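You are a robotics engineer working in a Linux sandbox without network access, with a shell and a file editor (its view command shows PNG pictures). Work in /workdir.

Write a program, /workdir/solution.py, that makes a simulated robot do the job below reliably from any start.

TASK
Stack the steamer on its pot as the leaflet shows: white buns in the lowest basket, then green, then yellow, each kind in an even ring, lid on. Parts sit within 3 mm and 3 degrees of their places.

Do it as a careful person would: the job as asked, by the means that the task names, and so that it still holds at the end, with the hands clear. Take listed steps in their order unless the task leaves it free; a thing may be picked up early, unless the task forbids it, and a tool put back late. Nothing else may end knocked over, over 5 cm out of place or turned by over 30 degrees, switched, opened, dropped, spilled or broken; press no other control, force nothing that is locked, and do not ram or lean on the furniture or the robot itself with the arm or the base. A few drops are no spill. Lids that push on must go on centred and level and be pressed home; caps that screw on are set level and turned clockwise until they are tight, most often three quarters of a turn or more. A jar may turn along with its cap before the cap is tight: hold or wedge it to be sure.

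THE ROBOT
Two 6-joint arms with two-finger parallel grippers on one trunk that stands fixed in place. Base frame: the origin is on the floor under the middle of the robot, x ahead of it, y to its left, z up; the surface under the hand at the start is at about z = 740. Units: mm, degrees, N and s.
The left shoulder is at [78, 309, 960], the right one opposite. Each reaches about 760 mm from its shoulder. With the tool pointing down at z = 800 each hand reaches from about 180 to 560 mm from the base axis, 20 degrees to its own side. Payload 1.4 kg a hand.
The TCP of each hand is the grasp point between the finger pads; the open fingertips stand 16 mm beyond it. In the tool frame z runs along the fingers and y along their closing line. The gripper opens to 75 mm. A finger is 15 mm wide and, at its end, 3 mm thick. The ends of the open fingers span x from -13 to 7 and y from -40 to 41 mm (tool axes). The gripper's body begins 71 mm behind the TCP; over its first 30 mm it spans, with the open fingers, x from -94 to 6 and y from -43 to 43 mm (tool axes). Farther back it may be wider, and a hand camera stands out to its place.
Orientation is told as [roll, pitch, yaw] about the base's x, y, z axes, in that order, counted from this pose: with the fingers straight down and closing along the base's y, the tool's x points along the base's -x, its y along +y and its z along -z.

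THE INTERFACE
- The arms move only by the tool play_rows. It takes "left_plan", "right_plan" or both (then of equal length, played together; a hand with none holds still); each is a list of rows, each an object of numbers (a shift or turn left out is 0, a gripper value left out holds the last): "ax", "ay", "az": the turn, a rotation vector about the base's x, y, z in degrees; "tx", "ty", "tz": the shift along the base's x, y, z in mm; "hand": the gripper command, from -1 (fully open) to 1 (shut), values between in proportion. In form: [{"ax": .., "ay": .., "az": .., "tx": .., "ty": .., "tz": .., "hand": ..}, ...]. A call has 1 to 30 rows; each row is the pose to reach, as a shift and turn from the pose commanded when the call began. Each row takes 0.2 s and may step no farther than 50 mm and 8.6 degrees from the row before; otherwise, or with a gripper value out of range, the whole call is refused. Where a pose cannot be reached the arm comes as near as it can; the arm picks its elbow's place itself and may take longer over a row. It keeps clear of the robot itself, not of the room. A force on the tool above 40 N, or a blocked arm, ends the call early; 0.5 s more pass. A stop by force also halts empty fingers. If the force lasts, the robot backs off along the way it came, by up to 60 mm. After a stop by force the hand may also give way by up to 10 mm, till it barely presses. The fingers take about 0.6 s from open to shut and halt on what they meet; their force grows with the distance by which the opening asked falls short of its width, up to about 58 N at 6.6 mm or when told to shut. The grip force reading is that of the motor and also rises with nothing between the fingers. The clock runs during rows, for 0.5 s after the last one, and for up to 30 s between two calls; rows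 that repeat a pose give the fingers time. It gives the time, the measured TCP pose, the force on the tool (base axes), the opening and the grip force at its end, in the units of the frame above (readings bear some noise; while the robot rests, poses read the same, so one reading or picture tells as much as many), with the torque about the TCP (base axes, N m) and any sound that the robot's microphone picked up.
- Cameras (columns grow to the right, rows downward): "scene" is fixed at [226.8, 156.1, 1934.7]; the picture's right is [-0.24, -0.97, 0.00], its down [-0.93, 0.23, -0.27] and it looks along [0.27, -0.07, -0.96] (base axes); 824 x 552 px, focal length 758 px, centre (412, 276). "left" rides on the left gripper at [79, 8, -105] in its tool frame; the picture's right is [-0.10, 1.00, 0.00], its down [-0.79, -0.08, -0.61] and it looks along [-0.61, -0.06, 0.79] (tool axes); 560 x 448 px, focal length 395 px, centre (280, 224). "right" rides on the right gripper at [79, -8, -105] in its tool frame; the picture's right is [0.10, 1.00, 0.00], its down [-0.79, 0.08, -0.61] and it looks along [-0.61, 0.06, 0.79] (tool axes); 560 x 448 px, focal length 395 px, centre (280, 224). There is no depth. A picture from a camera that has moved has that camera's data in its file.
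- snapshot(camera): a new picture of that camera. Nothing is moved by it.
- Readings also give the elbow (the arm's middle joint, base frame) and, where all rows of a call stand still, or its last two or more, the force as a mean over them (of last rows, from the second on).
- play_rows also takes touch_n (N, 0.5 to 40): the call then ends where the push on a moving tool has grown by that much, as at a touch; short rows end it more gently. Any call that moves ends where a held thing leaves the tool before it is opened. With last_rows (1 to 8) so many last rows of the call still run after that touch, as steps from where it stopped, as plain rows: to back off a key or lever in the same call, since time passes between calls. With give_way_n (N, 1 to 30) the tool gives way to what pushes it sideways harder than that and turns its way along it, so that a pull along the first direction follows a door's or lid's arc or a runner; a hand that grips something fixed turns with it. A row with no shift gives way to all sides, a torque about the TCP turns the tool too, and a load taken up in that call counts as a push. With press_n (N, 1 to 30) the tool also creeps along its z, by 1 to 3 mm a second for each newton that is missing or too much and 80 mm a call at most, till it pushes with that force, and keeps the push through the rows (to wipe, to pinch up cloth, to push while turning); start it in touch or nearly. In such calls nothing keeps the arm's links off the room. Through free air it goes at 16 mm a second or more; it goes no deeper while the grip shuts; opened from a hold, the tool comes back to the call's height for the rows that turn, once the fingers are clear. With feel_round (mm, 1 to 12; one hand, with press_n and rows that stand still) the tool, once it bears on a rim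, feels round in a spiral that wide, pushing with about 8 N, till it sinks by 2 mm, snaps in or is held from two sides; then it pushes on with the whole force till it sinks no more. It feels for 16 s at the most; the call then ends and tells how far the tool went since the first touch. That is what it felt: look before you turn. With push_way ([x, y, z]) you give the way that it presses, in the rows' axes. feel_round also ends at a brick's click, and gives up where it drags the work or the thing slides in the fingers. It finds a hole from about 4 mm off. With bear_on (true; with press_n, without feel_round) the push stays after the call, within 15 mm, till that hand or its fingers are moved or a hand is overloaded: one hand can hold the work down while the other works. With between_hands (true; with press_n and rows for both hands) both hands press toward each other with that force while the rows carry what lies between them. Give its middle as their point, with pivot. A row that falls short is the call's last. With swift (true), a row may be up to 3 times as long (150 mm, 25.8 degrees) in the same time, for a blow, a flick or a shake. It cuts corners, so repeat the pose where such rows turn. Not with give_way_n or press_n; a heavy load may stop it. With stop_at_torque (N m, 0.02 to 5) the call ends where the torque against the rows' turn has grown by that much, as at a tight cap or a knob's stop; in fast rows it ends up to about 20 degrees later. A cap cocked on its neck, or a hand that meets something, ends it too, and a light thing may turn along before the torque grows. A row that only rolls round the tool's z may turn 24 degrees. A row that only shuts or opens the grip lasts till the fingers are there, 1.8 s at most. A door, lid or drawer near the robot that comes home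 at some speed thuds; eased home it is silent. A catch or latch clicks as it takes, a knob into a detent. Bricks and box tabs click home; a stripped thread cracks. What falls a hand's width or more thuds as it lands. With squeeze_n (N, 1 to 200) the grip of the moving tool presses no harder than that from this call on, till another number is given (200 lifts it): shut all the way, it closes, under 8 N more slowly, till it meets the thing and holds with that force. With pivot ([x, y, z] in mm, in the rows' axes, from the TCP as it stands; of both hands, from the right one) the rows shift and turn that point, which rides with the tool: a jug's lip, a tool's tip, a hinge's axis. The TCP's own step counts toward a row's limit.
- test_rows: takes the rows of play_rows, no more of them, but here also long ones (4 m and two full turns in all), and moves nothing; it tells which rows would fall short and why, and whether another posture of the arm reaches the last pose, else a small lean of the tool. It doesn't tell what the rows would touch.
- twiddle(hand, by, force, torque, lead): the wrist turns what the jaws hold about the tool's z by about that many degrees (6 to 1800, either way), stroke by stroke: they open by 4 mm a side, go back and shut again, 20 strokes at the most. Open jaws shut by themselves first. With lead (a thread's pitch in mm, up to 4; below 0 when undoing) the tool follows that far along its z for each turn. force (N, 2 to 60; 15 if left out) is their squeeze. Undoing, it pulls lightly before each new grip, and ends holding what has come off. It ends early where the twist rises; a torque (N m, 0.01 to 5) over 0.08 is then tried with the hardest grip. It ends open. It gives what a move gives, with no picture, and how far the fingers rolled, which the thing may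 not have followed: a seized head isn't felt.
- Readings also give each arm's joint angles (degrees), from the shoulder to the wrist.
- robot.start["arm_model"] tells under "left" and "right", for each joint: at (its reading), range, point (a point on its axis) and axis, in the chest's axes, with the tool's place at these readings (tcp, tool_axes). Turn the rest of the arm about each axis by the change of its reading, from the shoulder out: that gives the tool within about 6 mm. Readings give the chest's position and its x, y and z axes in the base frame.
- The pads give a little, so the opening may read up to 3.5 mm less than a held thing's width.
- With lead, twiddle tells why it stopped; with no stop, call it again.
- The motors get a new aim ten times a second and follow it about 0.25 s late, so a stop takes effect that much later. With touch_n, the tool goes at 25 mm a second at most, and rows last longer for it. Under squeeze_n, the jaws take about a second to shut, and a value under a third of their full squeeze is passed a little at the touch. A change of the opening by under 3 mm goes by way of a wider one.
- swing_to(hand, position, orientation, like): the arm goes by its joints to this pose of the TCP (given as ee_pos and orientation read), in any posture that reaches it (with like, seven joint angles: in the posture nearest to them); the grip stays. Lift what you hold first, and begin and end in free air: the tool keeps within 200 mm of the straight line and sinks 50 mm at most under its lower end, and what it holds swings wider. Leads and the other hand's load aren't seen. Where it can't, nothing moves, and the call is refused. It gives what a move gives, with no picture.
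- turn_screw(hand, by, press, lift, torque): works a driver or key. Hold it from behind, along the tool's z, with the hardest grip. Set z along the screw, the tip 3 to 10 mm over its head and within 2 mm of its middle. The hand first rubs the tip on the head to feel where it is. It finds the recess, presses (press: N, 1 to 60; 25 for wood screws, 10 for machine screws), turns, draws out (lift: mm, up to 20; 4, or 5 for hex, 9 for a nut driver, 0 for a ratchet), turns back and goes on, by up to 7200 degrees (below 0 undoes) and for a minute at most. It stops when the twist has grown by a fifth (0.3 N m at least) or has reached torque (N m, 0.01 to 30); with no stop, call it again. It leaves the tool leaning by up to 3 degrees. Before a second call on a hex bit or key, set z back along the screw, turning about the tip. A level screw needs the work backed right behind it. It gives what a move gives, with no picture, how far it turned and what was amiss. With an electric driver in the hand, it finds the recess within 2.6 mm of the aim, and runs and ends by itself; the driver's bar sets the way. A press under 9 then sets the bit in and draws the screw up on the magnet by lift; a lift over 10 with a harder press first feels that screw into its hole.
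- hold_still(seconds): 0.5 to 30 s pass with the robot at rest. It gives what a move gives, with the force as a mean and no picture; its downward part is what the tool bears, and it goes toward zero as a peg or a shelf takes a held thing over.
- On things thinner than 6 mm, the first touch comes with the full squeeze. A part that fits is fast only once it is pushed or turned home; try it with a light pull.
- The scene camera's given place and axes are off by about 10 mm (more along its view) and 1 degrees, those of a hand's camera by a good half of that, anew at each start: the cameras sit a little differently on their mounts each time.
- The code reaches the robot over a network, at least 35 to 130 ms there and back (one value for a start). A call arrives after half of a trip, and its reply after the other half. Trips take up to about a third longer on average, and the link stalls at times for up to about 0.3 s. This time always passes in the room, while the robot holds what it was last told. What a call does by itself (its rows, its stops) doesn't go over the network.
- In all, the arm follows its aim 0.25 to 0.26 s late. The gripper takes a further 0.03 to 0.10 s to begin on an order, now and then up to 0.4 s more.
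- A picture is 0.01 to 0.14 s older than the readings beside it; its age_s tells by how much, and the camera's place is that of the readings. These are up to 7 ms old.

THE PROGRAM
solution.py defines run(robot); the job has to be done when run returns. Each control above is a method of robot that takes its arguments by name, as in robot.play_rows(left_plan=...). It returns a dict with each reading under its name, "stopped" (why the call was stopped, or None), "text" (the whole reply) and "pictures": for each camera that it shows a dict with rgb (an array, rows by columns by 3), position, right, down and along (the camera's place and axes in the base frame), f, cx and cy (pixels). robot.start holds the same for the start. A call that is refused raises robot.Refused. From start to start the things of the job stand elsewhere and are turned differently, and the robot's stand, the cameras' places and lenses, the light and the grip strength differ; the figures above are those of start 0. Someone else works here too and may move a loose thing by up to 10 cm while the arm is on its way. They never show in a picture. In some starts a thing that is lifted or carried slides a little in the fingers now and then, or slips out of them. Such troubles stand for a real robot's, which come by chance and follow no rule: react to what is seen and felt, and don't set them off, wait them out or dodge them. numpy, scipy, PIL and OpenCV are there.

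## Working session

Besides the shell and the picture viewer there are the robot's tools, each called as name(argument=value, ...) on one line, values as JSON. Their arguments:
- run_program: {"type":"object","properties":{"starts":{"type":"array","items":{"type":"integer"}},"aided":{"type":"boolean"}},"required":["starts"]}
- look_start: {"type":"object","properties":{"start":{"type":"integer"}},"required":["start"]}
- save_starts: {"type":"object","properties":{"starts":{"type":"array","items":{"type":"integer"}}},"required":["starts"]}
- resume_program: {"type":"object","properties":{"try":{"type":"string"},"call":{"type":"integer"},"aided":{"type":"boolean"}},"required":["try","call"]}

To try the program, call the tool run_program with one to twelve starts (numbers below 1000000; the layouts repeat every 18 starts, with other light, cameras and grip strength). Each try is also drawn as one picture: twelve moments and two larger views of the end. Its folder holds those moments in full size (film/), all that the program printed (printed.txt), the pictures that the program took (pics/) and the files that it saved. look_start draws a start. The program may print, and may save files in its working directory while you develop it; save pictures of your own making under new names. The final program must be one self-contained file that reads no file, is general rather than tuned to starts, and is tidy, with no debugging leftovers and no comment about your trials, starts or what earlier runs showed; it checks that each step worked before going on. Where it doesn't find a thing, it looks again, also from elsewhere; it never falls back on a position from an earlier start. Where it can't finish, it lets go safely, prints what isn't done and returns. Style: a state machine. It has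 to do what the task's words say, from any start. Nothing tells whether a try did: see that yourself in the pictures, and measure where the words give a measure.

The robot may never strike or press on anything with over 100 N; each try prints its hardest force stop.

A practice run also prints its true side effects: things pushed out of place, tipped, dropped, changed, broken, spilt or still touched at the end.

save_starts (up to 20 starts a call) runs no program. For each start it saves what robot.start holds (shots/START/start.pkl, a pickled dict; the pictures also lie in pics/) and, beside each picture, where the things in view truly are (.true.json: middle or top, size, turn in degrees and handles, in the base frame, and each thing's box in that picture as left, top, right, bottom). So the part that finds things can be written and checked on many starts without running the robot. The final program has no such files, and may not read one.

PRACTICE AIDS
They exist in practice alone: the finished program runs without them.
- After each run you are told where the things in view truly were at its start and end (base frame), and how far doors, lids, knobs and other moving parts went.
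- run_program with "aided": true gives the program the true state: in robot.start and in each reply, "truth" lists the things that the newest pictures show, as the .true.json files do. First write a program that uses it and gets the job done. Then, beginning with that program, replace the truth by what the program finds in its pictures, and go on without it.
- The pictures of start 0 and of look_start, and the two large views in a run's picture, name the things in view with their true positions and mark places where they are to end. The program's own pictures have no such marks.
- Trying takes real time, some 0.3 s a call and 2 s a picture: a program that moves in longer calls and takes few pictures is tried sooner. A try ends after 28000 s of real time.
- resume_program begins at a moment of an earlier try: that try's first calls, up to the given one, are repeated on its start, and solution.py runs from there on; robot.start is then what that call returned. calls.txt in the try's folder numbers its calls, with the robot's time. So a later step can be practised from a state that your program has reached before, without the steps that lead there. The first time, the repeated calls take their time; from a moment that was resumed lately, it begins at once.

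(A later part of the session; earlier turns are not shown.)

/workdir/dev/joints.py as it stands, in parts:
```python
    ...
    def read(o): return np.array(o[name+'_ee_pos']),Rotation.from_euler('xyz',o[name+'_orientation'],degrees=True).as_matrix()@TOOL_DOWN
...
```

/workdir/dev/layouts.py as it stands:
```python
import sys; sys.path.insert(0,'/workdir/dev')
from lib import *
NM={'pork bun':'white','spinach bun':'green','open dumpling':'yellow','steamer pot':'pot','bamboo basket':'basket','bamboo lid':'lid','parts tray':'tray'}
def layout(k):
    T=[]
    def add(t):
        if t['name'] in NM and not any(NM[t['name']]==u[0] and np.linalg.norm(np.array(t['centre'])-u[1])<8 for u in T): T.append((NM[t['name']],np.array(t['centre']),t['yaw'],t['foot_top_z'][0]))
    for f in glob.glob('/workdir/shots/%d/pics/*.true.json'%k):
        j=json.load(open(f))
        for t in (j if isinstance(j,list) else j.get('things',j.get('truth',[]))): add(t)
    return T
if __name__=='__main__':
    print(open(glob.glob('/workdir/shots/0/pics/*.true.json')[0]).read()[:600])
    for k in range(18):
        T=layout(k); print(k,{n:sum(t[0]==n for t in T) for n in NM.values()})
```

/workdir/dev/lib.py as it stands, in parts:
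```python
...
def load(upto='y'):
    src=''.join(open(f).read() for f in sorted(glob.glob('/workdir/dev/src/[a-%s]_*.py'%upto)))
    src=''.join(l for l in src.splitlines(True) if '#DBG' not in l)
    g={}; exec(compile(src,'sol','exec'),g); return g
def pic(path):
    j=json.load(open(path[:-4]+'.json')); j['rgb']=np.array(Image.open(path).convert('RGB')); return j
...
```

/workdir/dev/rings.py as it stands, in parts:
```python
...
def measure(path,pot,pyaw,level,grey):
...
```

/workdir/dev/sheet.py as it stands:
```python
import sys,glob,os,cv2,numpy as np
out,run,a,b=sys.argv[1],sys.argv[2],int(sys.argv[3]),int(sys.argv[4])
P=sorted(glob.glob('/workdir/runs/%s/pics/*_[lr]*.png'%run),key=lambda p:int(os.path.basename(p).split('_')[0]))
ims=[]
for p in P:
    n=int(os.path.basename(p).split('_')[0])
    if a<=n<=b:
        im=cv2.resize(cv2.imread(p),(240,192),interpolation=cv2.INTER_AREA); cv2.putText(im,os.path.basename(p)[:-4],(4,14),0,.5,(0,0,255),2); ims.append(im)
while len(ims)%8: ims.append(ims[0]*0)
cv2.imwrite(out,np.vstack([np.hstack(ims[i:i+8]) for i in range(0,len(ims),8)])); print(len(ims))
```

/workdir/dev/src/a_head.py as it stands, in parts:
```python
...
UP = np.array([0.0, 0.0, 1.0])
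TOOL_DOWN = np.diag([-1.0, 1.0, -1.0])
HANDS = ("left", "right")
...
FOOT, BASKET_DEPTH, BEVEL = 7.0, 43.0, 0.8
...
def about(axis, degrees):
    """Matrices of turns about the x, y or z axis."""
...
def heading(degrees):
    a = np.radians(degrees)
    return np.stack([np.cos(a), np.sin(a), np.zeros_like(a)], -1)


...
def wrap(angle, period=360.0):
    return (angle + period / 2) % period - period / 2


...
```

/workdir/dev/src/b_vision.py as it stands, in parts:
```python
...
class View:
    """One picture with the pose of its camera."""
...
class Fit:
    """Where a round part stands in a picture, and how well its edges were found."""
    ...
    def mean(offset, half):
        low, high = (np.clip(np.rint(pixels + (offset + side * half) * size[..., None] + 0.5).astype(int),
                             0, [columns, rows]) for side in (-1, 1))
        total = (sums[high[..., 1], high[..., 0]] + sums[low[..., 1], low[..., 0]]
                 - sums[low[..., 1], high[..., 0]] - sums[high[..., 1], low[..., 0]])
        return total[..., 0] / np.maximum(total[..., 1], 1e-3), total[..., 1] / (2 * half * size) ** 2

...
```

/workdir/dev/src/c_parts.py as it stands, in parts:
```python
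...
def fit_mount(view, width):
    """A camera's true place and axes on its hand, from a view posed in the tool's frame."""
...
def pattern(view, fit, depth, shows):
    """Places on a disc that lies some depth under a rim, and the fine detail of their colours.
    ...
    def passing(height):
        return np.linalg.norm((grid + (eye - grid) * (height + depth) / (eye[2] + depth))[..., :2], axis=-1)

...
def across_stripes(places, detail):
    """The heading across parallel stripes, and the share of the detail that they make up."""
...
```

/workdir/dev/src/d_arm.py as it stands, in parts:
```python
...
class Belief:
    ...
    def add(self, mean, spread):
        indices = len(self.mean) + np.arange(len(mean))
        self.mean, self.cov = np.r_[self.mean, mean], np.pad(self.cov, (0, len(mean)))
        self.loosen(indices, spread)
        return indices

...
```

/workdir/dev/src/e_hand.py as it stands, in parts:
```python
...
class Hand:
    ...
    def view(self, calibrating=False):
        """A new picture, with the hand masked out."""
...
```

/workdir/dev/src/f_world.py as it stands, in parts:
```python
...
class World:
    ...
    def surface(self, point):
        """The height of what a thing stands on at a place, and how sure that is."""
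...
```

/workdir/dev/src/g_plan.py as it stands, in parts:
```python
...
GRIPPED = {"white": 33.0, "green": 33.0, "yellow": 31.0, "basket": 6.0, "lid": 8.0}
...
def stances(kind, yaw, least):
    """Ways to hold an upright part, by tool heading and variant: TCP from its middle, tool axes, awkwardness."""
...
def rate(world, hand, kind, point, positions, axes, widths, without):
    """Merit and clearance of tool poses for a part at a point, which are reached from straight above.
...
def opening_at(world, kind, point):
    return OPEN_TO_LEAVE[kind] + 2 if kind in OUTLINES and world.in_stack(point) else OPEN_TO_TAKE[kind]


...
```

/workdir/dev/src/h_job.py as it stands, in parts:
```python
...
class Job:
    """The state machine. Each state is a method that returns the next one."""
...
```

```bash
cd /workdir; cat dev/src/a_head.py | sed -n 1,60p; cat dev/src/e_hand.py; cat dev/lib.py | head -40; cat dev/dry.py | head -70
```

```text
"""Stacks a bamboo steamer on its pot and fills it as its leaflet shows.

The arms' readings are some degrees off, so every picture of a known part
refines a model of each arm's error, and every grasp and set-down is aimed
from a picture taken just before it. Units: mm, degrees, N.
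"""
from contextlib import suppress
from copy import copy
from itertools import chain, islice, product

import cv2
import numpy as np
from scipy.spatial.transform import Rotation

UP = np.array([0.0, 0.0, 1.0])
TOOL_DOWN = np.diag([-1.0, 1.0, -1.0])
HANDS = ("left", "right")

# The parts. Outlines are (radius, height) pairs.
TABLE_Z = 740.0
TRAY_FLOOR = 4.0
POT_HEIGHT, POT_RIM = 75.0, (63.5, 81.0)
BASKET_HEIGHT, BASKET_RIM = 54.0, (64.0, 70.0)
BUN_OUTLINE = np.array([(11.1, 0), (13.8, 1.5), (15.6, 4), (16.6, 7), (16.8, 10), (16.1, 13.5),
                        (14.5, 17), (11.9, 20.6), (8.6, 23.8), (3.3, 28.7)], float)
DUMPLING_OUTLINE = np.array([(13, 0), (14.5, 2), (15.4, 7), (15.4, 25), (3, 30)], float)
OUTLINES = {"white": BUN_OUTLINE, "green": BUN_OUTLINE, "yellow": DUMPLING_OUTLINE}
BUN_MIDDLE, FILLING_RADIUS = 13.0, 11.5
TIPPED_TILTS = {"white": (54.0, 99.0, 134.0), "green": (54.0, 99.0, 134.0), "yellow": (92.0, 158.0)}
TRAY_SIDE, TRAY_HEIGHT = 300.0, 12.0
FOOT, BASKET_DEPTH, BEVEL = 7.0, 43.0, 0.8
LID_EDGE, LID_BAR, LID_HEIGHT = 24.0, 45.5, 51.0
WEAVE_DEPTH, WEAVE_PERIOD, WEAVE_ANGLE = 2.0, 25.75, 45.0
POT_HANDLE_DROP, POT_HANDLE_TUBE = 17.2, 4.2
POT_HANDLE = dict(start=80.0, reach=108.2, half=27.9, corner=14.2)
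WAISTS = {"white": 10.0, "green": 10.0, "yellow": 15.0}
RIMS = {"pot": POT_RIM, "basket": BASKET_RIM, "lid": BASKET_RIM}
MIDDLES = {"pot": POT_HEIGHT, "basket": BASKET_HEIGHT, "lid": LID_EDGE, **dict.fromkeys(OUTLINES, BUN_MIDDLE)}

# The leaflet: each basket's kind of bun, their number and their ring's radius.
LAYERS = (("white", 5, 38.2), ("green", 5, 38.2), ("yellow", 4, 34.8))

# The robot. A finger's edge is (x, thickness, z) in the tool's frame.
FINGER_EDGE = np.array([(6.1, 21.5, -45.8), (5.7, 7.5, -11.2), (6.0, 2.4, 16.1), (4.8, 0, 16),
                        (-7.9, 0, 15.8), (-45, 1.6, -29.1)])
PADS = np.array([-2.0, 0.0, 7.0])
LINK_MASSES = (1.2, 1.0, 0.5, 0.9)
ELBOW_RANGE = (6.0, 140.0)
PARKING = (36.0, 220.0, 1000.0, -3.0)
TRUNK_FRONT, TRUNK_SIDE, ROOM_SIDE = 70.0, 170.0, 660.0
PLATE_FRONT, PLATE_SIDE, PLATE_TOP, PLATE_BOTTOM = 165.0, 445.0, 858.0, 818.0


# ---------------------------------------------------------------- geometry

def turn(rotvec):
    """Matrix of a rotation vector in degrees."""
    return Rotation.from_rotvec(rotvec, degrees=True).as_matrix()




# ---------------------------------------------------------------- the hands

class Trouble(Exception):
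    """A step did not go as planned."""


def finger_points(width):
    """Points on the outside of both fingers, in the tool's frame."""
    z = np.array([16, 11, 5, -2, -9, -15, -21, -27, -33, -39, -46, -58.0])
    near = np.interp(-z, [-16, 11, 46, 58], [2.6, 7.5, 21.5, 24])
    far = np.interp(-z, [-16, 29, 35, 45], [-8, -47.5, -57.5, -81])
    rows = [np.c_[6 + share * (far - 6), width / 2 + near + share * (1.2 - 0.45 * near), z]
            for share in (0, 0.33, 0.66, 1)]
    half = np.vstack(rows + [np.c_[far, np.full(len(z), width / 2), z][:8]])
    return np.vstack([half, half * [1, -1, 1]])


def rim_points(radius, height, count=24):
    return radius * heading(np.arange(count) * 360.0 / count) + height * UP


def silhouette(kind):
    """Points whose hull is a part, about its middle."""
    if kind in OUTLINES:
        return np.vstack([rim_points(radius, height - BUN_MIDDLE, 12) for radius, height in OUTLINES[kind][::2]])
    points = np.vstack([rim_points(BASKET_RIM[1], height) for height in (0, FOOT - MIDDLES[kind])]
                       + [rim_points(BASKET_RIM[0], -MIDDLES[kind])])
    return np.vstack([points, rim_points(24, LID_HEIGHT - LID_EDGE, 8)]) if kind == "lid" else points


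class Hold:
    """A part in a hand: its middle and the axes that are to be level when it is set down, in the tool's frame.

    A tipped bun may not come quite upright with these; tip is its own axis among them.
    """

    def __init__(self, kind, middle, axes, tip, doubted):
        self.kind, self.middle, self.axes, self.tip, self.doubted = kind, middle, axes, tip, doubted
        self.cov, self.held_up = np.diag([1.1, 0.5, 1.1]) ** 2, False

    def points(self):
        return self.middle + silhouette(self.kind) @ (self.axes @ tilt_to(self.tip)).T

    def measure(self, view):
        """Updates the hold from a view posed in the tool's frame; returns whether the part showed."""
        return self._measure_bun(view) if self.kind in OUTLINES else self._measure_round(view)

    def _measure_bun(self, view):
        fit = find_held_bun(view, self.kind, self.middle, self.axes @ self.tip)
        dbg('  hold', self.kind, self.middle.round(1), 'fit', fit.origin.round(1), round(fit.support, 2), round(fit.seen, 2))  #DBG
        if fit.support < 0.55 or fit.seen < 0.25:
            return False
        sight, change = fit.origin - view.position, fit.origin - self.middle
        noise = (np.linalg.inv(fit.information[:3, :3] + 1e-3 * np.eye(3)) + np.outer(sight, sight) * 0.025 ** 2
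                 + 0.3 * np.eye(3))
        if change @ np.linalg.solve(self.cov + noise, change) > 9:
            self.cov = self.cov + np.diag([25.0, 0.5, 25.0])
        gain = self.cov @ np.linalg.inv(self.cov + noise)
        self.middle, self.cov = self.middle + gain @ change, self.cov - gain @ self.cov + 0.1 * np.eye(3)
        return True

    def _measure_round(self, view):
        fit = find_held(view, self.kind, self.middle, self.axes[:, 2])
        dbg('  hold', self.kind, self.middle.round(1), 'fit', fit.origin.round(1), 'tilt', np.degrees(fit.axis - self.axes[:, 2]).round(1), round(fit.support, 2), round(fit.seen, 2))  #DBG
        if fit.support < 0.66:
            return False
        level = tilt_to(fit.axis)
        yaw, before = YAW_FINDERS[self.kind](view, fit), bearing(self.axes[:, 0] @ level)
        dbg('  hold yaw', None if yaw is None else round(wrap(yaw - before, 180), 1))  #DBG
        self.middle = fit.origin
        self.axes = level @ about(2, before + (0 if yaw is None else wrap(yaw - before, 180)))
        return True


class Hand:
    """One arm with its gripper and its camera."""

    def __init__(self, robot, name, belief):
        start = robot.start
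        self.robot, self.name, self.hold = robot, name, None
        self.greys, self.solids, self.unreached = [], [], []
        self.kinematics = Kinematics(start["arm_model"][name], np.array(start["chest position"]))
        self._note(start)
        self.commanded = self.read
        self.model = ArmModel(self.kinematics, belief, self.angles)
        view = View(start["pictures"][name])
        self.given_mount = (view.position - self.read[0]) @ self.read[1], self.read[1].T @ view.axes
        self.mount, self.mount_support = self.given_mount, 0.0
        self.calibrate(start["pictures"][name])

    def _note(self, reply):
        orientation = Rotation.from_euler("xyz", reply[self.name + "_orientation"], degrees=True)
        self.read = np.array(reply[self.name + "_ee_pos"]), orientation.as_matrix() @ TOOL_DOWN
        self.width = reply[self.name + "_gripper_width"]

    @property
    def angles(self):
        return self.kinematics.angles(*self.read)[0]

    @property
    def pose(self):
        return self.model.tool(self.angles)

    @property
    def parking(self):
        swing, *rest = PARKING
        return self.posture(np.sign(self.kinematics.base[1]) * swing, *rest)

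    def posture(self, swing, radius, z, lean):
        position = self.kinematics.base * [1, 1, 0] + radius * heading(swing) + z * UP
        return self.kinematics.angles(position, tool_axes(swing, lean))[0]

    def make_room_for(self, other):
        """Notes the solids that stand for both arms' bases and for the other arm where it parks."""
        links = other.kinematics.chain(other.parking)[0]
        self.solids = [(hand.kinematics.base, -99, 75, 1030, 0) for hand in (self, other)]
        self.solids += [(links[index], -99, radius, 1400, 0) for index, radius in ((1, 65), (2, 70), (4, 95))]

    def calibrate(self, picture):
        """Learns the table's grey and, from the fingers, how the camera sits."""
        view = View(picture)
        self.greys.append(view.grey)
        if self.mount_support < 0.9:
            view.position, view.axes = self.given_mount
            position, axes, support = fit_mount(view, self.width)
            if support > max(self.mount_support, 0.5):
                self.mount, self.mount_support = (position, axes), support

    def view(self, calibrating=False):
        """A new picture, with the hand masked out."""
        picture = self.robot.snapshot(camera=self.name)["pictures"][self.name]
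        if calibrating:
            self.calibrate(picture)
        view = View(picture, np.median(self.greys, axis=0))
        axes = view.axes @ self.given_mount[1].T
        self.read = view.position - axes @ self.given_mount[0], axes
        self.model.arrive(self.angles)
        view.position, view.axes = self.mount
        view.hide(*hand_hulls(self.width))
        self.aim(view)
        return view

    def camera(self, angles, errors=None):
        position, axes = self.model.tool(angles, errors)
        return position + axes @ self.mount[0], axes @ self.mount[1]

    def aim(self, view):
        view.position, view.axes = self.camera(self.angles)

    def take_hold(self, thing, upright):
        """Notes how a thing lies in the fingers that have just shut on it, and what is to be upright of it."""
        position, axes = self.pose
        middle = (thing.middle - position) @ axes
        own = axes.T @ tilt_to(upright) @ about(2, thing.yaw)
        middle[1] = {"basket": np.sign(middle[1]) * (BASKET_RIM[1] - 3.2),
                     "lid": (LID_EDGE - LID_BAR) * own[1, 2]}.get(thing.kind, 6 * own[1, 2])
        self.hold = Hold(thing.kind, middle, own, thing.axis @ axes @ own, thing.doubted or thing.tipped)

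    def holds(self):
        return self.width > (20 if self.hold.kind in OUTLINES else 1.5)

    def see_hold(self, view):
        """Measures the held part in a view and masks it out; returns whether it showed."""
        view.position, view.axes = self.mount
        shown = self.hold.measure(view)
        view.hide(self.hold.points())
        self.aim(view)
        return shown

    def body(self, angles, widths, hold=None):
        """Balls that cover the hand at these openings, the forearm and a held part, with the robot's solids."""
        balls = [(x, y, -86, 16) for x in (-9, -44, -79) for y in (-34, 0, 34)]
        balls += [(*corner, 3) for corner in product((-94, 6), (-43, 43), (-71, -101))]
        balls += [(-44, 0, -125, 40), (-44, 0, -166, 48)]
        position, axes = self.given_mount
        camera = position + axes @ [0, 2, -13]
        balls += [(*camera, 12.5)] + [(*camera + axes @ corner, 3) for corner in product((-8.5, 8.5), repeat=3)]
        balls += [(*camera + share * ([-44, 0, -140] - camera), 7) for share in (0.16, 0.27, 0.38, 0.49)]
        points = np.vstack([finger_points(width) for width in np.ravel(widths)] + ([hold.points()] if hold else []))
        balls = np.vstack([np.pad(points, ((0, 0), (0, 1))), balls])
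        links, axes = self.model.links(angles)
        _, elbow, end, wrist, tcp = np.moveaxis(links, -2, 0)
        motor = 40 * np.cross(unit(wrist - end), heading(angles[..., 0] + 90))
        arm = np.stack([end, end + 0.3 * (elbow - end), end + 0.6 * (elbow - end), wrist + motor,
                        (wrist + end) / 2 + motor], -2)
        points = tcp[..., None, :] + balls[:, :3] @ np.swapaxes(axes, -1, -2)
        return np.concatenate([points, arm], -2), np.r_[balls[:, 3], 52, 45, 45, 46, 46], self.solids

    def play(self, positions, axes, **options):
        """Plays poses as the arm reads them and lets it come to rest; returns False where the call was cut short."""
        rests = int(np.interp(self.kinematics.angles(positions[-1], axes[-1])[0][2], (30, 70), (3, 1)))
        positions, axes = (np.concatenate([poses, poses[[-1] * rests]]) for poses in (positions, axes))
        for first in range(0, len(positions), 30):
            part = slice(first, first + 30)
            shifts = np.c_[positions[part] - self.commanded[0], rotvec_of(axes[part] @ self.commanded[1].T)]
            rows = [dict(zip(("tx", "ty", "tz", "ax", "ay", "az"), row)) for row in shifts.tolist()]
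            reply = self.robot.play_rows(**{self.name + "_plan": rows}, **options)
            self._note(reply)
            self.commanded = positions[part][-1], axes[part][-1]
            if reply["stopped"] or "out of reach" in reply["text"]:
                dbg('CUT', self.name, reply["stopped"], [l for l in reply["text"].splitlines() if 'reach' in l], self.lag())  #DBG
                self.commanded = self.read
                return False
            if self.lag() > 25 or "leant on" in reply["text"]:
                dbg('CUT lag', self.lag(), "leant on" in reply["text"])  #DBG
                return False
        return True

    def lag(self):
        return np.linalg.norm(self.commanded[0] - self.read[0])

    def follow(self, path):
        """Moves along a list of joint readings, gently at both ends."""
        points, axes = self.kinematics.chain(path)
        turns = np.linalg.norm(rotvec_of(axes[1:] @ np.swapaxes(axes[:-1], 1, 2)), axis=1)
        steps = np.max([np.linalg.norm(np.diff(points[:, -1], axis=0), axis=1) / 36, turns / 7.5,
                        abs(np.diff(path[:, 2])) / np.interp(path[1:, 2], (15, 60), (3, 7))], axis=0)
        length = np.r_[0, np.cumsum(steps + 1e-6)]
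        speeds = np.ones(int(length[-1]) + 3)
        speeds[[0, 1, -2, -1]] *= 0.4, 0.8, 0.7, 0.3
        marks = np.cumsum(speeds) / speeds.sum() * length[-1]
        points, axes = self.kinematics.chain(np.stack([np.interp(marks, length, joint) for joint in path.T], -1))
        if not self.play(points[:, -1], axes):
            return False
        # In free air the tool trails its command only by the joints' friction.
        lag, twist = self.commanded[0] - self.read[0], rotvec_of(self.commanded[1] @ self.read[1].T)
        self.commanded = self.read[0] + np.clip(lag, -8, 8), turn(np.clip(twist, -2, 2)) @ self.read[1]
        return True

    def back_off(self, path):
        """Goes some way back along a path on which the arm was stopped."""
        reached = np.argmin(abs(path - self.angles).sum(1))
        self.unreached.append(path[-1])
        self.follow(np.vstack([self.kinematics.angles(*self.commanded)[0], path[:reached + 1][::-1][:15]]))

    def slide(self, position, axes, step=15.0, gain=1.0, outright=False, **options):
        """Moves the tool straight by what separates it from a true pose, as far as the arm reaches.

        A pose commanded outright makes no allowance for the joints' friction.
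        """
        points, goal = self.kinematics.chain(self.model.solve(position, axes)[0])
        start = self.commanded if outright else self.read
        shift, twist = gain * (points[-1] - start[0]), gain * rotvec_of(goal @ start[1].T)
        # With the elbow nearly straight, a command that reaches too far or too short throws the tool up or down.
        spare = max(self.kinematics.angles(points[-1], goal)[1], 1.6)
        short = self.kinematics.angles(self.commanded[0] + shift, turn(twist) @ self.commanded[1])[1] - spare
        leeway = 0.3 * max(spare - 5, 0)
        shift += (short - np.clip(short, -leeway, leeway)) * unit(points[2] - points[0])

        def poses(shares):
            return self.commanded[0] + shares[:, None] * shift, turn(shares[:, None] * twist) @ self.commanded[1]

        shares = np.linspace(0, 1, 41)
        share = shares[self.kinematics.reaches(*poses(shares))].max(initial=0)
        if share < 1: dbg('  SHORT', share)  #DBG
        count = int(share * max(np.linalg.norm(shift) / step, np.linalg.norm(twist) / 4)) + 1
        played = share > 0 and self.play(*poses(share * np.arange(1, count + 1) / count), **options)
        dbg('  slide', np.round(shift, 1), np.round(twist, 1), 'err', np.round(self.pose[0] - position, 1), 'lag', np.round(self.commanded[0] - self.read[0], 1))  #DBG
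        return played

    def settle(self, position, axes, across=0.6, up=1.0, tries=6, point=np.zeros(3)):
        """Corrects the arm's friction till a point of the tool is in place; returns what is left."""
        for attempt in range(tries):
            free = self.slide(position, axes, gain=0.7 if attempt else 1.0)
            now = self.pose
            error = now[0] + now[1] @ point - position - axes @ point
            if (np.hypot(*error[:2]) < across and abs(error[2]) < up) or self.lag() > 12 or not free:
                break
        return error

    def grip(self, width, **options):
        row = {"hand": float(np.clip(1 - width / 37.5, -1, 1))}
        self._note(self.robot.play_rows(**{self.name + "_plan": [row]}, **options))
import sys,glob,json,pickle,numpy as np,os
from PIL import Image
def load(upto='y'):
    src=''.join(open(f).read() for f in sorted(glob.glob('/workdir/dev/src/[a-%s]_*.py'%upto)))
    src=''.join(l for l in src.splitlines(True) if '#DBG' not in l)
    g={}; exec(compile(src,'sol','exec'),g); return g
def pic(path):
    j=json.load(open(path[:-4]+'.json')); j['rgb']=np.array(Image.open(path).convert('RGB')); return j
def unpickle(p):
    out=[];f=open(p,'rb')
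    while True:
        try: out.append(pickle.load(f))
        except EOFError: return out
def sub(name,a,b,n=1):
    p='/workdir/dev/src/'+name; s=open(p).read(); assert s.count(a)>=1,(name,a); assert n==0 or s.count(a)==1,('many',name,a); open(p,'w').write(s.replace(a,b))
"""python3 dev/dry.py layout [seed] [v] : whole job with a fake robot and oracle sight"""
import sys; sys.path.insert(0,'/workdir/dev')
from lib import *
from layouts import layout
import time, traceback, re
def make(verbose):
    src=''.join(open(f).read() for f in sorted(glob.glob('/workdir/dev/src/[a-y]_*.py')))
    g={}; exec(compile(src,'sol','exec'),g); return g
def dry(k,seed=0,verbose=False,events=None,arm_sd=1.0):
    G=make(verbose); globals().update({a:b for a,b in G.items() if a[0]!='_'})
    rng=np.random.default_rng(seed*100+k); LOG=[]; N=[0,0.0]
    def dbg(*a):
        s='[%d %.0f] '%(N[0],N[1])+' '.join(str(x) for x in a); LOG.append(s)
        if verbose: print(s)
    def tool_text(axes):
        z,y,x=Rotation.from_matrix(axes@TOOL_DOWN).as_euler('ZYX',degrees=True); return '(%.0f %.0f %.0f)'%(z,-y,x)
    no=lambda *a,**k:None
    G.update(dbg=dbg,tool_text=tool_text,dbg_view=no,dbg_seen=lambda j,v,s:dbg(' look',j.hand.name,j.hand.pose[0].round(),tool_text(j.hand.pose[1]),j.world.top and (v.position-j.world.top.middle).round(),''.join(t.kind[0] for t in s)),dbg_pose=no,dbg_world=no,dbg_hook=no,dbg_after=no,dbg_push=no,_CALLS=N,dbg_robot=lambda r:r)
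    if 'p' in sys.argv: exec(open('/workdir/dev/x_push.py').read(),G)
    class T:
        def __init__(s,kind,m,yaw): s.kind,s.middle,s.R=kind,np.array(m,float),about(2,yaw); s.held=None
        yaw=property(lambda s:bearing(s.R[:,0])); axis=property(lambda s:s.R[:,2]); tipped=property(lambda s:s.R[2,2]<0.9)
    L=layout(k); things=[T(n,np.r_[c[:2],z+MIDDLES[n]],y+90) for n,c,y,z in L if n!='tray']
    B=np.array([t.middle for t in things if t.kind=='basket']); first=B.min(0)
    if not any(t.kind=='lid' for t in things): things.append(T('lid',np.r_[first[:2]+166,744+24],rng.uniform(-5,5)))
    trayB=np.r_[first[:2]+64,746]; on=np.array([t.middle for t in things if t.kind in OUTLINES and t.middle[2]>755])
    trayA=trayB+[5,-524,0]
    trays=[(trayA,np.eye(3)),(trayB,np.eye(3))]
    def floor(p): return 744. if min(World.beyond_tray(p,t) for t in trays)<0 else 740.
    for t in things:
        if t.kind in OUTLINES: t.middle[2]=floor(t.middle)+13
    for kind,n,_ in LAYERS:
        while sum(t.kind==kind for t in things)<n:
            p=trayA+np.r_[rng.uniform(-230,230,2),0]
            if p[0]>200 and abs(World.beyond_tray(p,trays[0]))>28 and all(np.hypot(*(t.middle-p)[:2])>(58 if t.kind in OUTLINES else 140) for t in things): things.append(T(kind,np.r_[p[:2],floor(p)+13],0))
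    pot=[t for t in things if t.kind=='pot'][0]
    start=pickle.load(open('/workdir/shots/%d/start.pkl'%k,'rb'))
    class Refused(Exception): pass
    class Arm: pass
    arms={}; worst=[99,None]
    for n in HANDS:
        a=arms[n]=Arm(); a.kin=Kinematics(start['arm_model'][n],np.array(start['chest position']))
        a.read=(np.array(start[n+'_ee_pos']),Rotation.from_euler('xyz',start[n+'_orientation'],degrees=True).as_matrix()@TOOL_DOWN); a.width=75.
        b=Belief(); a.model=ArmModel(a.kin,b,a.kin.angles(*a.read)[0]); b.mean=b.mean+arm_sd*0.6*np.linalg.cholesky(b.cov+1e-9*np.eye(24))@rng.normal(size=24)
        v=View(start['pictures'][n]); a.given=((v.position-a.read[0])@a.read[1],a.read[1].T@v.axes); a.held=None
    def true(n): a=arms[n]; return a.model.tool(a.kin.angles(*a.read)[0])
    def under(t):
        z=floor(t.middle)
        for o in things:
            if o is not t and not o.held and o.kind in('pot','basket') and np.hypot(*(o.middle-t.middle)[:2])<60 and o.middle[2]<t.middle[2]+(40 if t.kind in OUTLINES else 0):
                z=max(z,o.middle[2]-(BASKET_DEPTH if t.kind in OUTLINES else FOOT))
        return z
    def drop(t):
        if t.axis[2]>0.62 or t.kind not in OUTLINES: t.R=about(2,t.yaw)
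        t.held=None; t.middle[2]=under(t)+height_of_middle(t.kind,t.axis)
    job=[None]; grey=np.full((448,560,3),150,np.uint8)
    class Robot:
        def __init__(s): s.start=start; s.Refused=Refused
        def reply(s):
            o=dict(stopped=None,text='')
            for n,a in arms.items():
                o[n+'_ee_pos']=a.read[0]; o[n+'_orientation']=Rotation.from_matrix(a.read[1]@TOOL_DOWN).as_euler('xyz',degrees=True); o[n+'_gripper_width']=a.width
            return o
        def snapshot(s,camera):
            N[0]+=1; N[1]+=1; a=arms[camera]; ax=a.read[1]@a.given[1]
            return dict(pictures={camera:dict(start['pictures'][camera],rgb=grey,position=a.read[0]+a.read[1]@a.given[0],right=ax[:,0],down=ax[:,1],along=ax[:,2])})
        def play_rows(s,left_plan=None,right_plan=None,**o):
            N[0]+=1; n='left' if left_plan else 'right'; a=arms[n]; rows=left_plan or right_plan; N[1]+=0.7+0.2*len(rows)
            p0,R0=a.read; last=(p0,R0); text=''
            assert 1<=len(rows)<=30
```

```bash
cd /workdir; cat > dev/near.py <<'EOF'
"""which places round the full stack a bun can be taken from"""
import sys; sys.path.insert(0,'/workdir/dev')
from lib import *
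import time
globals().update({a:b for a,b in load().items() if a[0]!='_'})
class R: Refused=KeyError; start=pickle.load(open('/workdir/shots/5/start.pkl','rb'))
job=Job(R); W=job.world
def scene(pot,layers,trays):
    W.things=[]; W.trays=trays; W.table[:]=1; W.layers=layers
    W.top=W.add('basket',np.r_[pot,815+47*layers]); W.belief.mean[W.top.indices[3]]=-1
def bun(kind,p):
    W.things=[W.top]; return W.add(kind,np.r_[p,W.surface(np.r_[p,0])[0]+13])
scene([483,32],3,[(np.array([473,-221,746.]),np.eye(3)),(np.array([481,313,746.]),about(2,5))])
def best(t,name,least=-3):
    h=job.hands[name]; off,ax,_=stances(t.kind,0,least)
    m,c=rate(W,h,t.kind,t.middle,t.middle+off,ax,(opening_at(W,t.kind,t.middle),GRIPPED[t.kind]),t)
    i=np.unravel_index(np.argmax(c),c.shape); z,y,x=Rotation.from_matrix(ax[i]@TOOL_DOWN).as_euler('ZYX',degrees=True)
    return round(c[i],1),round(z),round(-y)
if __name__=='__main__':
    t=bun('yellow',[378,3]); print([best(t,n) for n in HANDS])
    for a in (180,195,210,225,240,135,150,165):
        print(a,[max(best(bun('yellow',np.array([483,32])+r*heading(a)[:2]),n)[0] for n in HANDS) for r in (98,103,109,116,124,132)],flush=True)
EOF
time python3 dev/near.py
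```

```text
[(np.float64(-6.4), 36, 57), (np.float64(-6.4), 36, 57)]
180 [np.float64(-17.1), np.float64(-18.1), np.float64(-12.1), np.float64(-5.3), np.float64(2.6), np.float64(8.6)]
195 [np.float64(-10.9), np.float64(-9.8), np.float64(-6.3), np.float64(-1.0), np.float64(5.0), np.float64(12.6)]
210 [np.float64(-4.6), np.float64(-0.6), np.float64(4.4), np.float64(9.3), np.float64(14.8), np.float64(17.1)]
225 [np.float64(5.4), np.float64(6.6), np.float64(10.0), np.float64(10.2), np.float64(12.0), np.float64(10.9)]
240 [np.float64(4.4), np.float64(5.7), np.float64(6.1), np.float64(7.7), np.float64(13.2), np.float64(9.7)]
135 [np.float64(4.4), np.float64(7.4), np.float64(10.6), np.float64(14.9), np.float64(18.5), np.float64(21.3)]
150 [np.float64(-6.0), np.float64(-1.5), np.float64(3.8), np.float64(8.4), np.float64(14.7), np.float64(19.8)]
165 [np.float64(-10.0), np.float64(-9.8), np.float64(-7.2), np.float64(-2.0), np.float64(4.3), np.float64(11.7)]
real	1m23.843s
user	1m18.870s
sys	0m3.977s
```

```bash
cd /workdir; cat dev/rings.py; grep -n "def slat_yaw" -A32 dev/src/*.py | cut -d- -f3- | cut -c1-140; grep -n "YAW_FINDERS =" dev/src/*.py; python3 dev/sheet.py /tmp/s264.png 029_start264 330 1000
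```

```text
"""python3 dev/rings.py run... : measure each finished ring from the last picture that shows it whole"""
import sys; sys.path.insert(0,'/workdir/dev')
from lib import *
from layouts import layout
globals().update({a:b for a,b in load().items() if a[0]!='_'})
np.set_printoptions(precision=1,suppress=True,linewidth=200)
def measure(path,pot,pyaw,level,grey):
    kind,n,r=LAYERS[level]; z=862+47*level; top=np.r_[pot[:2],z]
    j=json.load(open(path[:-4]+'.json')); d=top-j['position']
    if not(180<np.linalg.norm(d)<360 and unit(d)[2]<-0.8 and unit(d)@j['along']>0.72): return None
    view=View(pic(path),grey); pose=view.position,view.axes
    view.position,view.axes=MOUNT; view.hide(*hand_hulls(75.)); view.position,view.axes=pose
    for spot in chain(*(islice(rim_spots(view,BASKET_RIM,z+dz,top+dz*UP,110),3) for dz in (0,-20,20))):
        fit=World._rim(view,'basket',spot,UP,0.5)
        if fit and abs(fit.origin[2]-z)<60 and np.hypot(*(fit.origin-top)[:2])<90: break
    else: return None
    for _ in range(2):
        fit=fit_rim_edges(view,BASKET_RIM,fit,(4,3,2,2),20,10)
        T=tilt_to(fit.axis).T; view.position,view.axes=top+T@(view.position-fit.origin),T@view.axes; fit=Fit(top,UP)
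    found=None
    for dy in (0,3,-3,6,-6,9,-9,12,-12,15,-15):
        found=pot_under(view,top,47*(level+1),np.array([0,0,pyaw+dy]))
        if found is not None: break
    if found is None: return None
    for _ in range(2):
        again=pot_under(view,top,47*(level+1),found*[0.5,0.5,1]); found=found if again is None else again
    S=r*heading(found[2]+360*np.arange(n)/n)[:,:2]
    inner=view.within(top+rim_points(65,0,48))
    E=[type('E',(),dict(middle=np.r_[top[:2]+q,z-30.],axis=UP)) for q in S]
    F=find_buns(inner,kind,z-BASKET_DEPTH,lambda p:np.hypot(*(p-top)[:2])<64,E,False,inside=True)
    F=[f for f in F if abs(f.origin[2]-z+30)<8]
    if len(F)!=n: return None
    B=np.array([view.on_plane(view.project(f.origin),z-30.)-top for f in F])[:,:2]
    c=view.project(top); h=95*view.f/np.linalg.norm(view.position-top)
    im=Image.open(path).convert('RGB').crop((c[0]-h,c[1]-h,c[0]+h,c[1]+h)).resize((160,160))
    return np.linalg.norm(B[:,None]-S,axis=-1).min(0),B,S,found,im
for run in sys.argv[1:]:
    k=int(run.split('start')[1])%18; _,pot,y,_=[t for t in layout(k) if t[0]=='pot'][0]; pyaw=wrap(y+90,180)
    P=sorted(glob.glob('/workdir/runs/%s/pics/*_left.png'%run),key=lambda p:int(os.path.basename(p).split('_')[0]))
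    grey=np.median([View(pic(p)).grey for p in P[:6]],axis=0); s=run[-3:]; level=2; ims=Image.new('RGB',(780,160))
    v=View(pic(P[1])); v.position=np.array([79,8,-105.]); v.axes=Rotation.from_matrix(np.array([[-.1,1,0],[-.79,-.08,-.61],[-.61,-.06,.79]]).T).as_matrix(); MOUNT=fit_mount(v,75.)[:2]
    for p in P[::-1]:
        m=measure(p,np.array(pot,float),pyaw,level,grey)
        if m:
            e,B,S,found,im=m; ims.paste(im,(260*level,0)); [ims.paste(Image.open(q).resize((100,80)),(260*level+160,80*i)) for i,q in enumerate(P[P.index(p)+1:][:2])]; T=about(2,pyaw-found[2])[:2,:2]
            pickle.dump((B@T.T,S@T.T),open('/tmp/ring_%s_%d.pkl'%(run[-3:],level),'wb'))
            s+=' | %s #%s %s'%(LAYERS[level][0][0],os.path.basename(p).split('_')[0],e); level-=1
            if level<0: break
    ims.save('/tmp/ring_%s.png'%run[-3:]); print(s,flush=True)
dev/src/c_parts.py:175:def slat_yaw(view, fit):
    """Heading across a basket's slats, or None where they do not show."""
    places, (light, _, _) = pattern(view, fit, BASKET_DEPTH,
                                    lambda passing: (passing(-BASKET_DEPTH) < 52) & (passing(0) < 60))
    if len(places) < 3500:
        return None
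    yaw, share = across_stripes(places, np.tanh(light / 0.3))
    return yaw if share > 0.6 else None


def weave_yaw(view, fit):
    """Heading across the lid's handle, from the diagonals of its weave, or None where there is no weave."""
    places, (light, _, yellow) = pattern(view, fit, WEAVE_DEPTH, lambda passing: (passing(-WEAVE_DEPTH) < 56) & (
        np.min([passing(height) for height in (0, 12, 26)], axis=0) > 26))
    if len(places) < 2000 or light.std() > 0.13:
        return None
    yaw, share = across_stripes(places, yellow)
    wave = abs(np.mean(yellow * np.exp(2j * np.pi * (places @ heading(yaw)) / WEAVE_PERIOD))) / yellow.std()
    return yaw - WEAVE_ANGLE if share > 0.3 and wave > 0.36 else None


YAW_FINDERS = {"pot": pot_yaw, "basket": slat_yaw, "lid": weave_yaw}


def fit_held(view, kind, middle, axis):
    """Fits the rim and the wall's lower edge of a basket or lid that is near the camera and partly out of view."""
    count, (inner, outer) = 120, BASKET_RIM
    # Radius, height, the side that shows (1 toward the camera, -1 away, 0 both) and the edge's polarity.
    rings = np.array([(inner, 0, 0, 1), (outer, -BEVEL, 1, -1), (outer - BEVEL / 2, -BEVEL / 2, -1, 0),
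                      (outer, FOOT + BEVEL - MIDDLES[kind], 1, 0)])

    def contour(fit):
        return [np.concatenate(parts) for parts in zip(*(circle(view, fit, *ring[:2], count) for ring in rings))]
dev/src/c_parts.py:196:YAW_FINDERS = {"pot": pot_yaw, "basket": slat_yaw, "lid": weave_yaw}
96
```

```bash
cd /workdir; sed -n 140,174p dev/src/c_parts.py; grep -n "def hide" -A22 dev/src/b_vision.py; grep -n "def within" -A10 dev/src/b_vision.py
python3 - <<'EOF'
s=open('/workdir/dev/rings.py').read()
a=s.index("    if len(F)!=n: return None")
s=s[:a]+'''    places,(light,_,_)=pattern(view,Fit(top,UP),BASKET_DEPTH,lambda passing:(passing(-BASKET_DEPTH)<52)&(passing(0)<60))
    yaw,share=across_stripes(places,np.tanh(light/0.3))
    pickle.dump((path,grey,view.position,view.axes,top,found,kind,[f.origin for f in F],MOUNT),open('/tmp/chk_%s_%s.pkl'%(path.split('/')[-3],os.path.basename(path).split('_')[0]),'wb'))
    return '%s%d %.1f(%.2f)'%(kind[0],len(F),wrap(yaw-found[2],180),share)
for run in sys.argv[1:]:
    k=int(run.split('start')[1])%18; _,pot,y,_=[t for t in layout(k) if t[0]=='pot'][0]; pyaw=wrap(y+90,180)
    P=sorted(glob.glob('/workdir/runs/%s/pics/*_left.png'%run),key=lambda p:int(os.path.basename(p).split('_')[0]))
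    grey=np.median([View(pic(p)).grey for p in P[:6]],axis=0); level=0
    v=View(pic(P[1])); v.position=np.array([79,8,-105.]); v.axes=Rotation.from_matrix(np.array([[-.1,1,0],[-.79,-.08,-.61],[-.61,-.06,.79]]).T).as_matrix(); MOUNT=fit_mount(v,75.)[:2]
    for p in P[8:]:
        for l in range(level,min(level+2,3)):
            m=measure(p,np.array(pot,float),pyaw,l,grey)
            if m: print('#'+os.path.basename(p).split('_')[0],m,end=' | ',flush=True); level=l; break
'''
open('/workdir/dev/turns.py','w').write(s)
EOF
time timeout 200 python3 dev/turns.py 029_start264
```

```text
def pattern(view, fit, depth, shows):
    """Places on a disc that lies some depth under a rim, and the fine detail of their colours.

    shows picks places, given a function that tells how far from the axis their sight lines pass a height.
    """
    steps = np.arange(-56, 56.1, 0.8)
    grid = np.stack(np.broadcast_arrays(steps[None], steps[:, None], -depth), -1)
    level = tilt_to(fit.axis)
    points, eye = fit.origin + grid @ level.T, (view.position - fit.origin) @ level

    def passing(height):
        return np.linalg.norm((grid + (eye - grid) * (height + depth) / (eye[2] + depth))[..., :2], axis=-1)

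    shown = view.sees(points) & shows(passing)
    values = view.sample(view.colours, view.project(points)) * shown[..., None]
    smooth, weight = (cv2.GaussianBlur(image.astype(np.float32), (0, 0), 10) for image in (values, shown))
    return grid[shown], (values - smooth / (weight[..., None] + 1e-6))[shown].T


def across_stripes(places, detail):
    """The heading across parallel stripes, and the share of the detail that they make up."""
    def striped(yaw):
        across = places @ heading(yaw) + 60
        low, part = across.astype(int), across % 1
        sums, counts = (np.bincount(low, w * (1 - part), 122) + np.bincount(low + 1, w * part, 122)
                        for w in (detail, 1.0))
        return (sums ** 2 / (counts + 3)).sum() / (detail ** 2).sum()

    yaw = max(np.arange(0, 180, 3.0), key=striped)
    near = np.arange(-3, 3.1, 0.5)
    yaw += max(near, key=lambda step: striped(yaw + step))
    curve = np.polyfit(near / 2, [striped(yaw + step) for step in near / 2], 2)
    return yaw + float(np.clip(-curve[1] / (2 * min(curve[0], -1e-9)), -1, 1)), curve[2]


60:    def hide(self, *hulls):
61-        """Leaves out of all fits what the hulls of these sets of points cover."""
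62-        self.free = self.free * (1 - cv2.dilate(np.max([self.hull(points) for points in hulls], 0), np.ones((7, 7))))
63-
64-    def within(self, points):
65-        """This view with all left out but the hull of some points."""
66-        view = copy(self)
67-        view.free = self.free * self.hull(points)
68-        return view
69-
70-    def sees(self, points):
71-        """Which points fall on a part of the picture that the hand does not hide."""
72-        return self.sample(self.free, self.project(points)) > 0.99
73-
74-    def likeness(self, kind):
75-        """How much each pixel looks like this kind of thing, from 0 to 1."""
76-        if kind not in self._likeness:
77-            # The cameras wash the colour out of what is brightly lit.
78-            light, vivid = self.light, np.interp(self.light + self.grey[0], (4.9, 5.2, 5.45), (1, 1.35, 2.2))
79-            red, yellow = vivid * np.moveaxis(self.colours[..., 1:], -1, 0)
80-            if kind == "green":
81-                like = np.minimum(ramp(yellow, 0.15, 0.38), ramp(-red, 0.02, 0.14))
82-            elif kind == "yellow":
64:    def within(self, points):
65-        """This view with all left out but the hull of some points."""
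66-        view = copy(self)
67-        view.free = self.free * self.hull(points)
68-        return view
69-
70-    def sees(self, points):
71-        """Which points fall on a part of the picture that the hand does not hide."""
72-        return self.sample(self.free, self.project(points)) > 0.99
73-
74-    def likeness(self, kind):
#075 w0 -0.2(0.80) | #117 w1 -0.4(0.75) | #147 w2 -0.3(0.69) | #171 w2 -0.8(0.73) | #195 w2 -0.3(0.72) | #227 w2 -0.3(0.71) | #248 w2 -0.3(0.71) | #275 w3 -0.3(0.51) | #303 w4 0.0(0.42) | #346 w5 0.0(0.29) | #379 g0 -0.0(0.88) | #417 g1 -0.1(0.78) | #437 g1 0.0(0.79) | #465 g1 -0.1(0.80) | #490 g2 0.0(0.76) | #517 g2 0.1(0.76) | #540 g2 0.9(0.75) | #560 g2 1.1(0.76) | #586 g2 1.0(0.76) | #606 g2 1.1(0.76) | #632 g3 1.1(0.58) | #653 g3 1.1(0.58) | #677 g3 0.9(0.58) | #702 g3 0.6(0.57) | #724 g3 0.6(0.57) | #793 g4 0.8(0.47) | #843 g5 0.7(0.37) | #863 g5 0.8(0.35) | #896 y0 4.4(0.87) | #1050 y0 -0.8(0.88) | #1077 y1 -0.8(0.78) | #1129 y2 -0.9(0.56) | #1170 y3 -0.8(0.39) | #1210 y4 -0.6(0.28) | #1232 y4 -0.7(0.27) | #1253 y4 -0.4(0.27) | #1274 y4 -0.3(0.28) | #1295 y4 -0.7(0.28) | #1330 y0 45.5(0.20) | 
real	0m7.618s
user	0m7.384s
sys	0m0.245s
```

```bash
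cd /workdir; python3 dev/sheet.py /tmp/s264.png 029_start264 860 1055
```

```text
32
```

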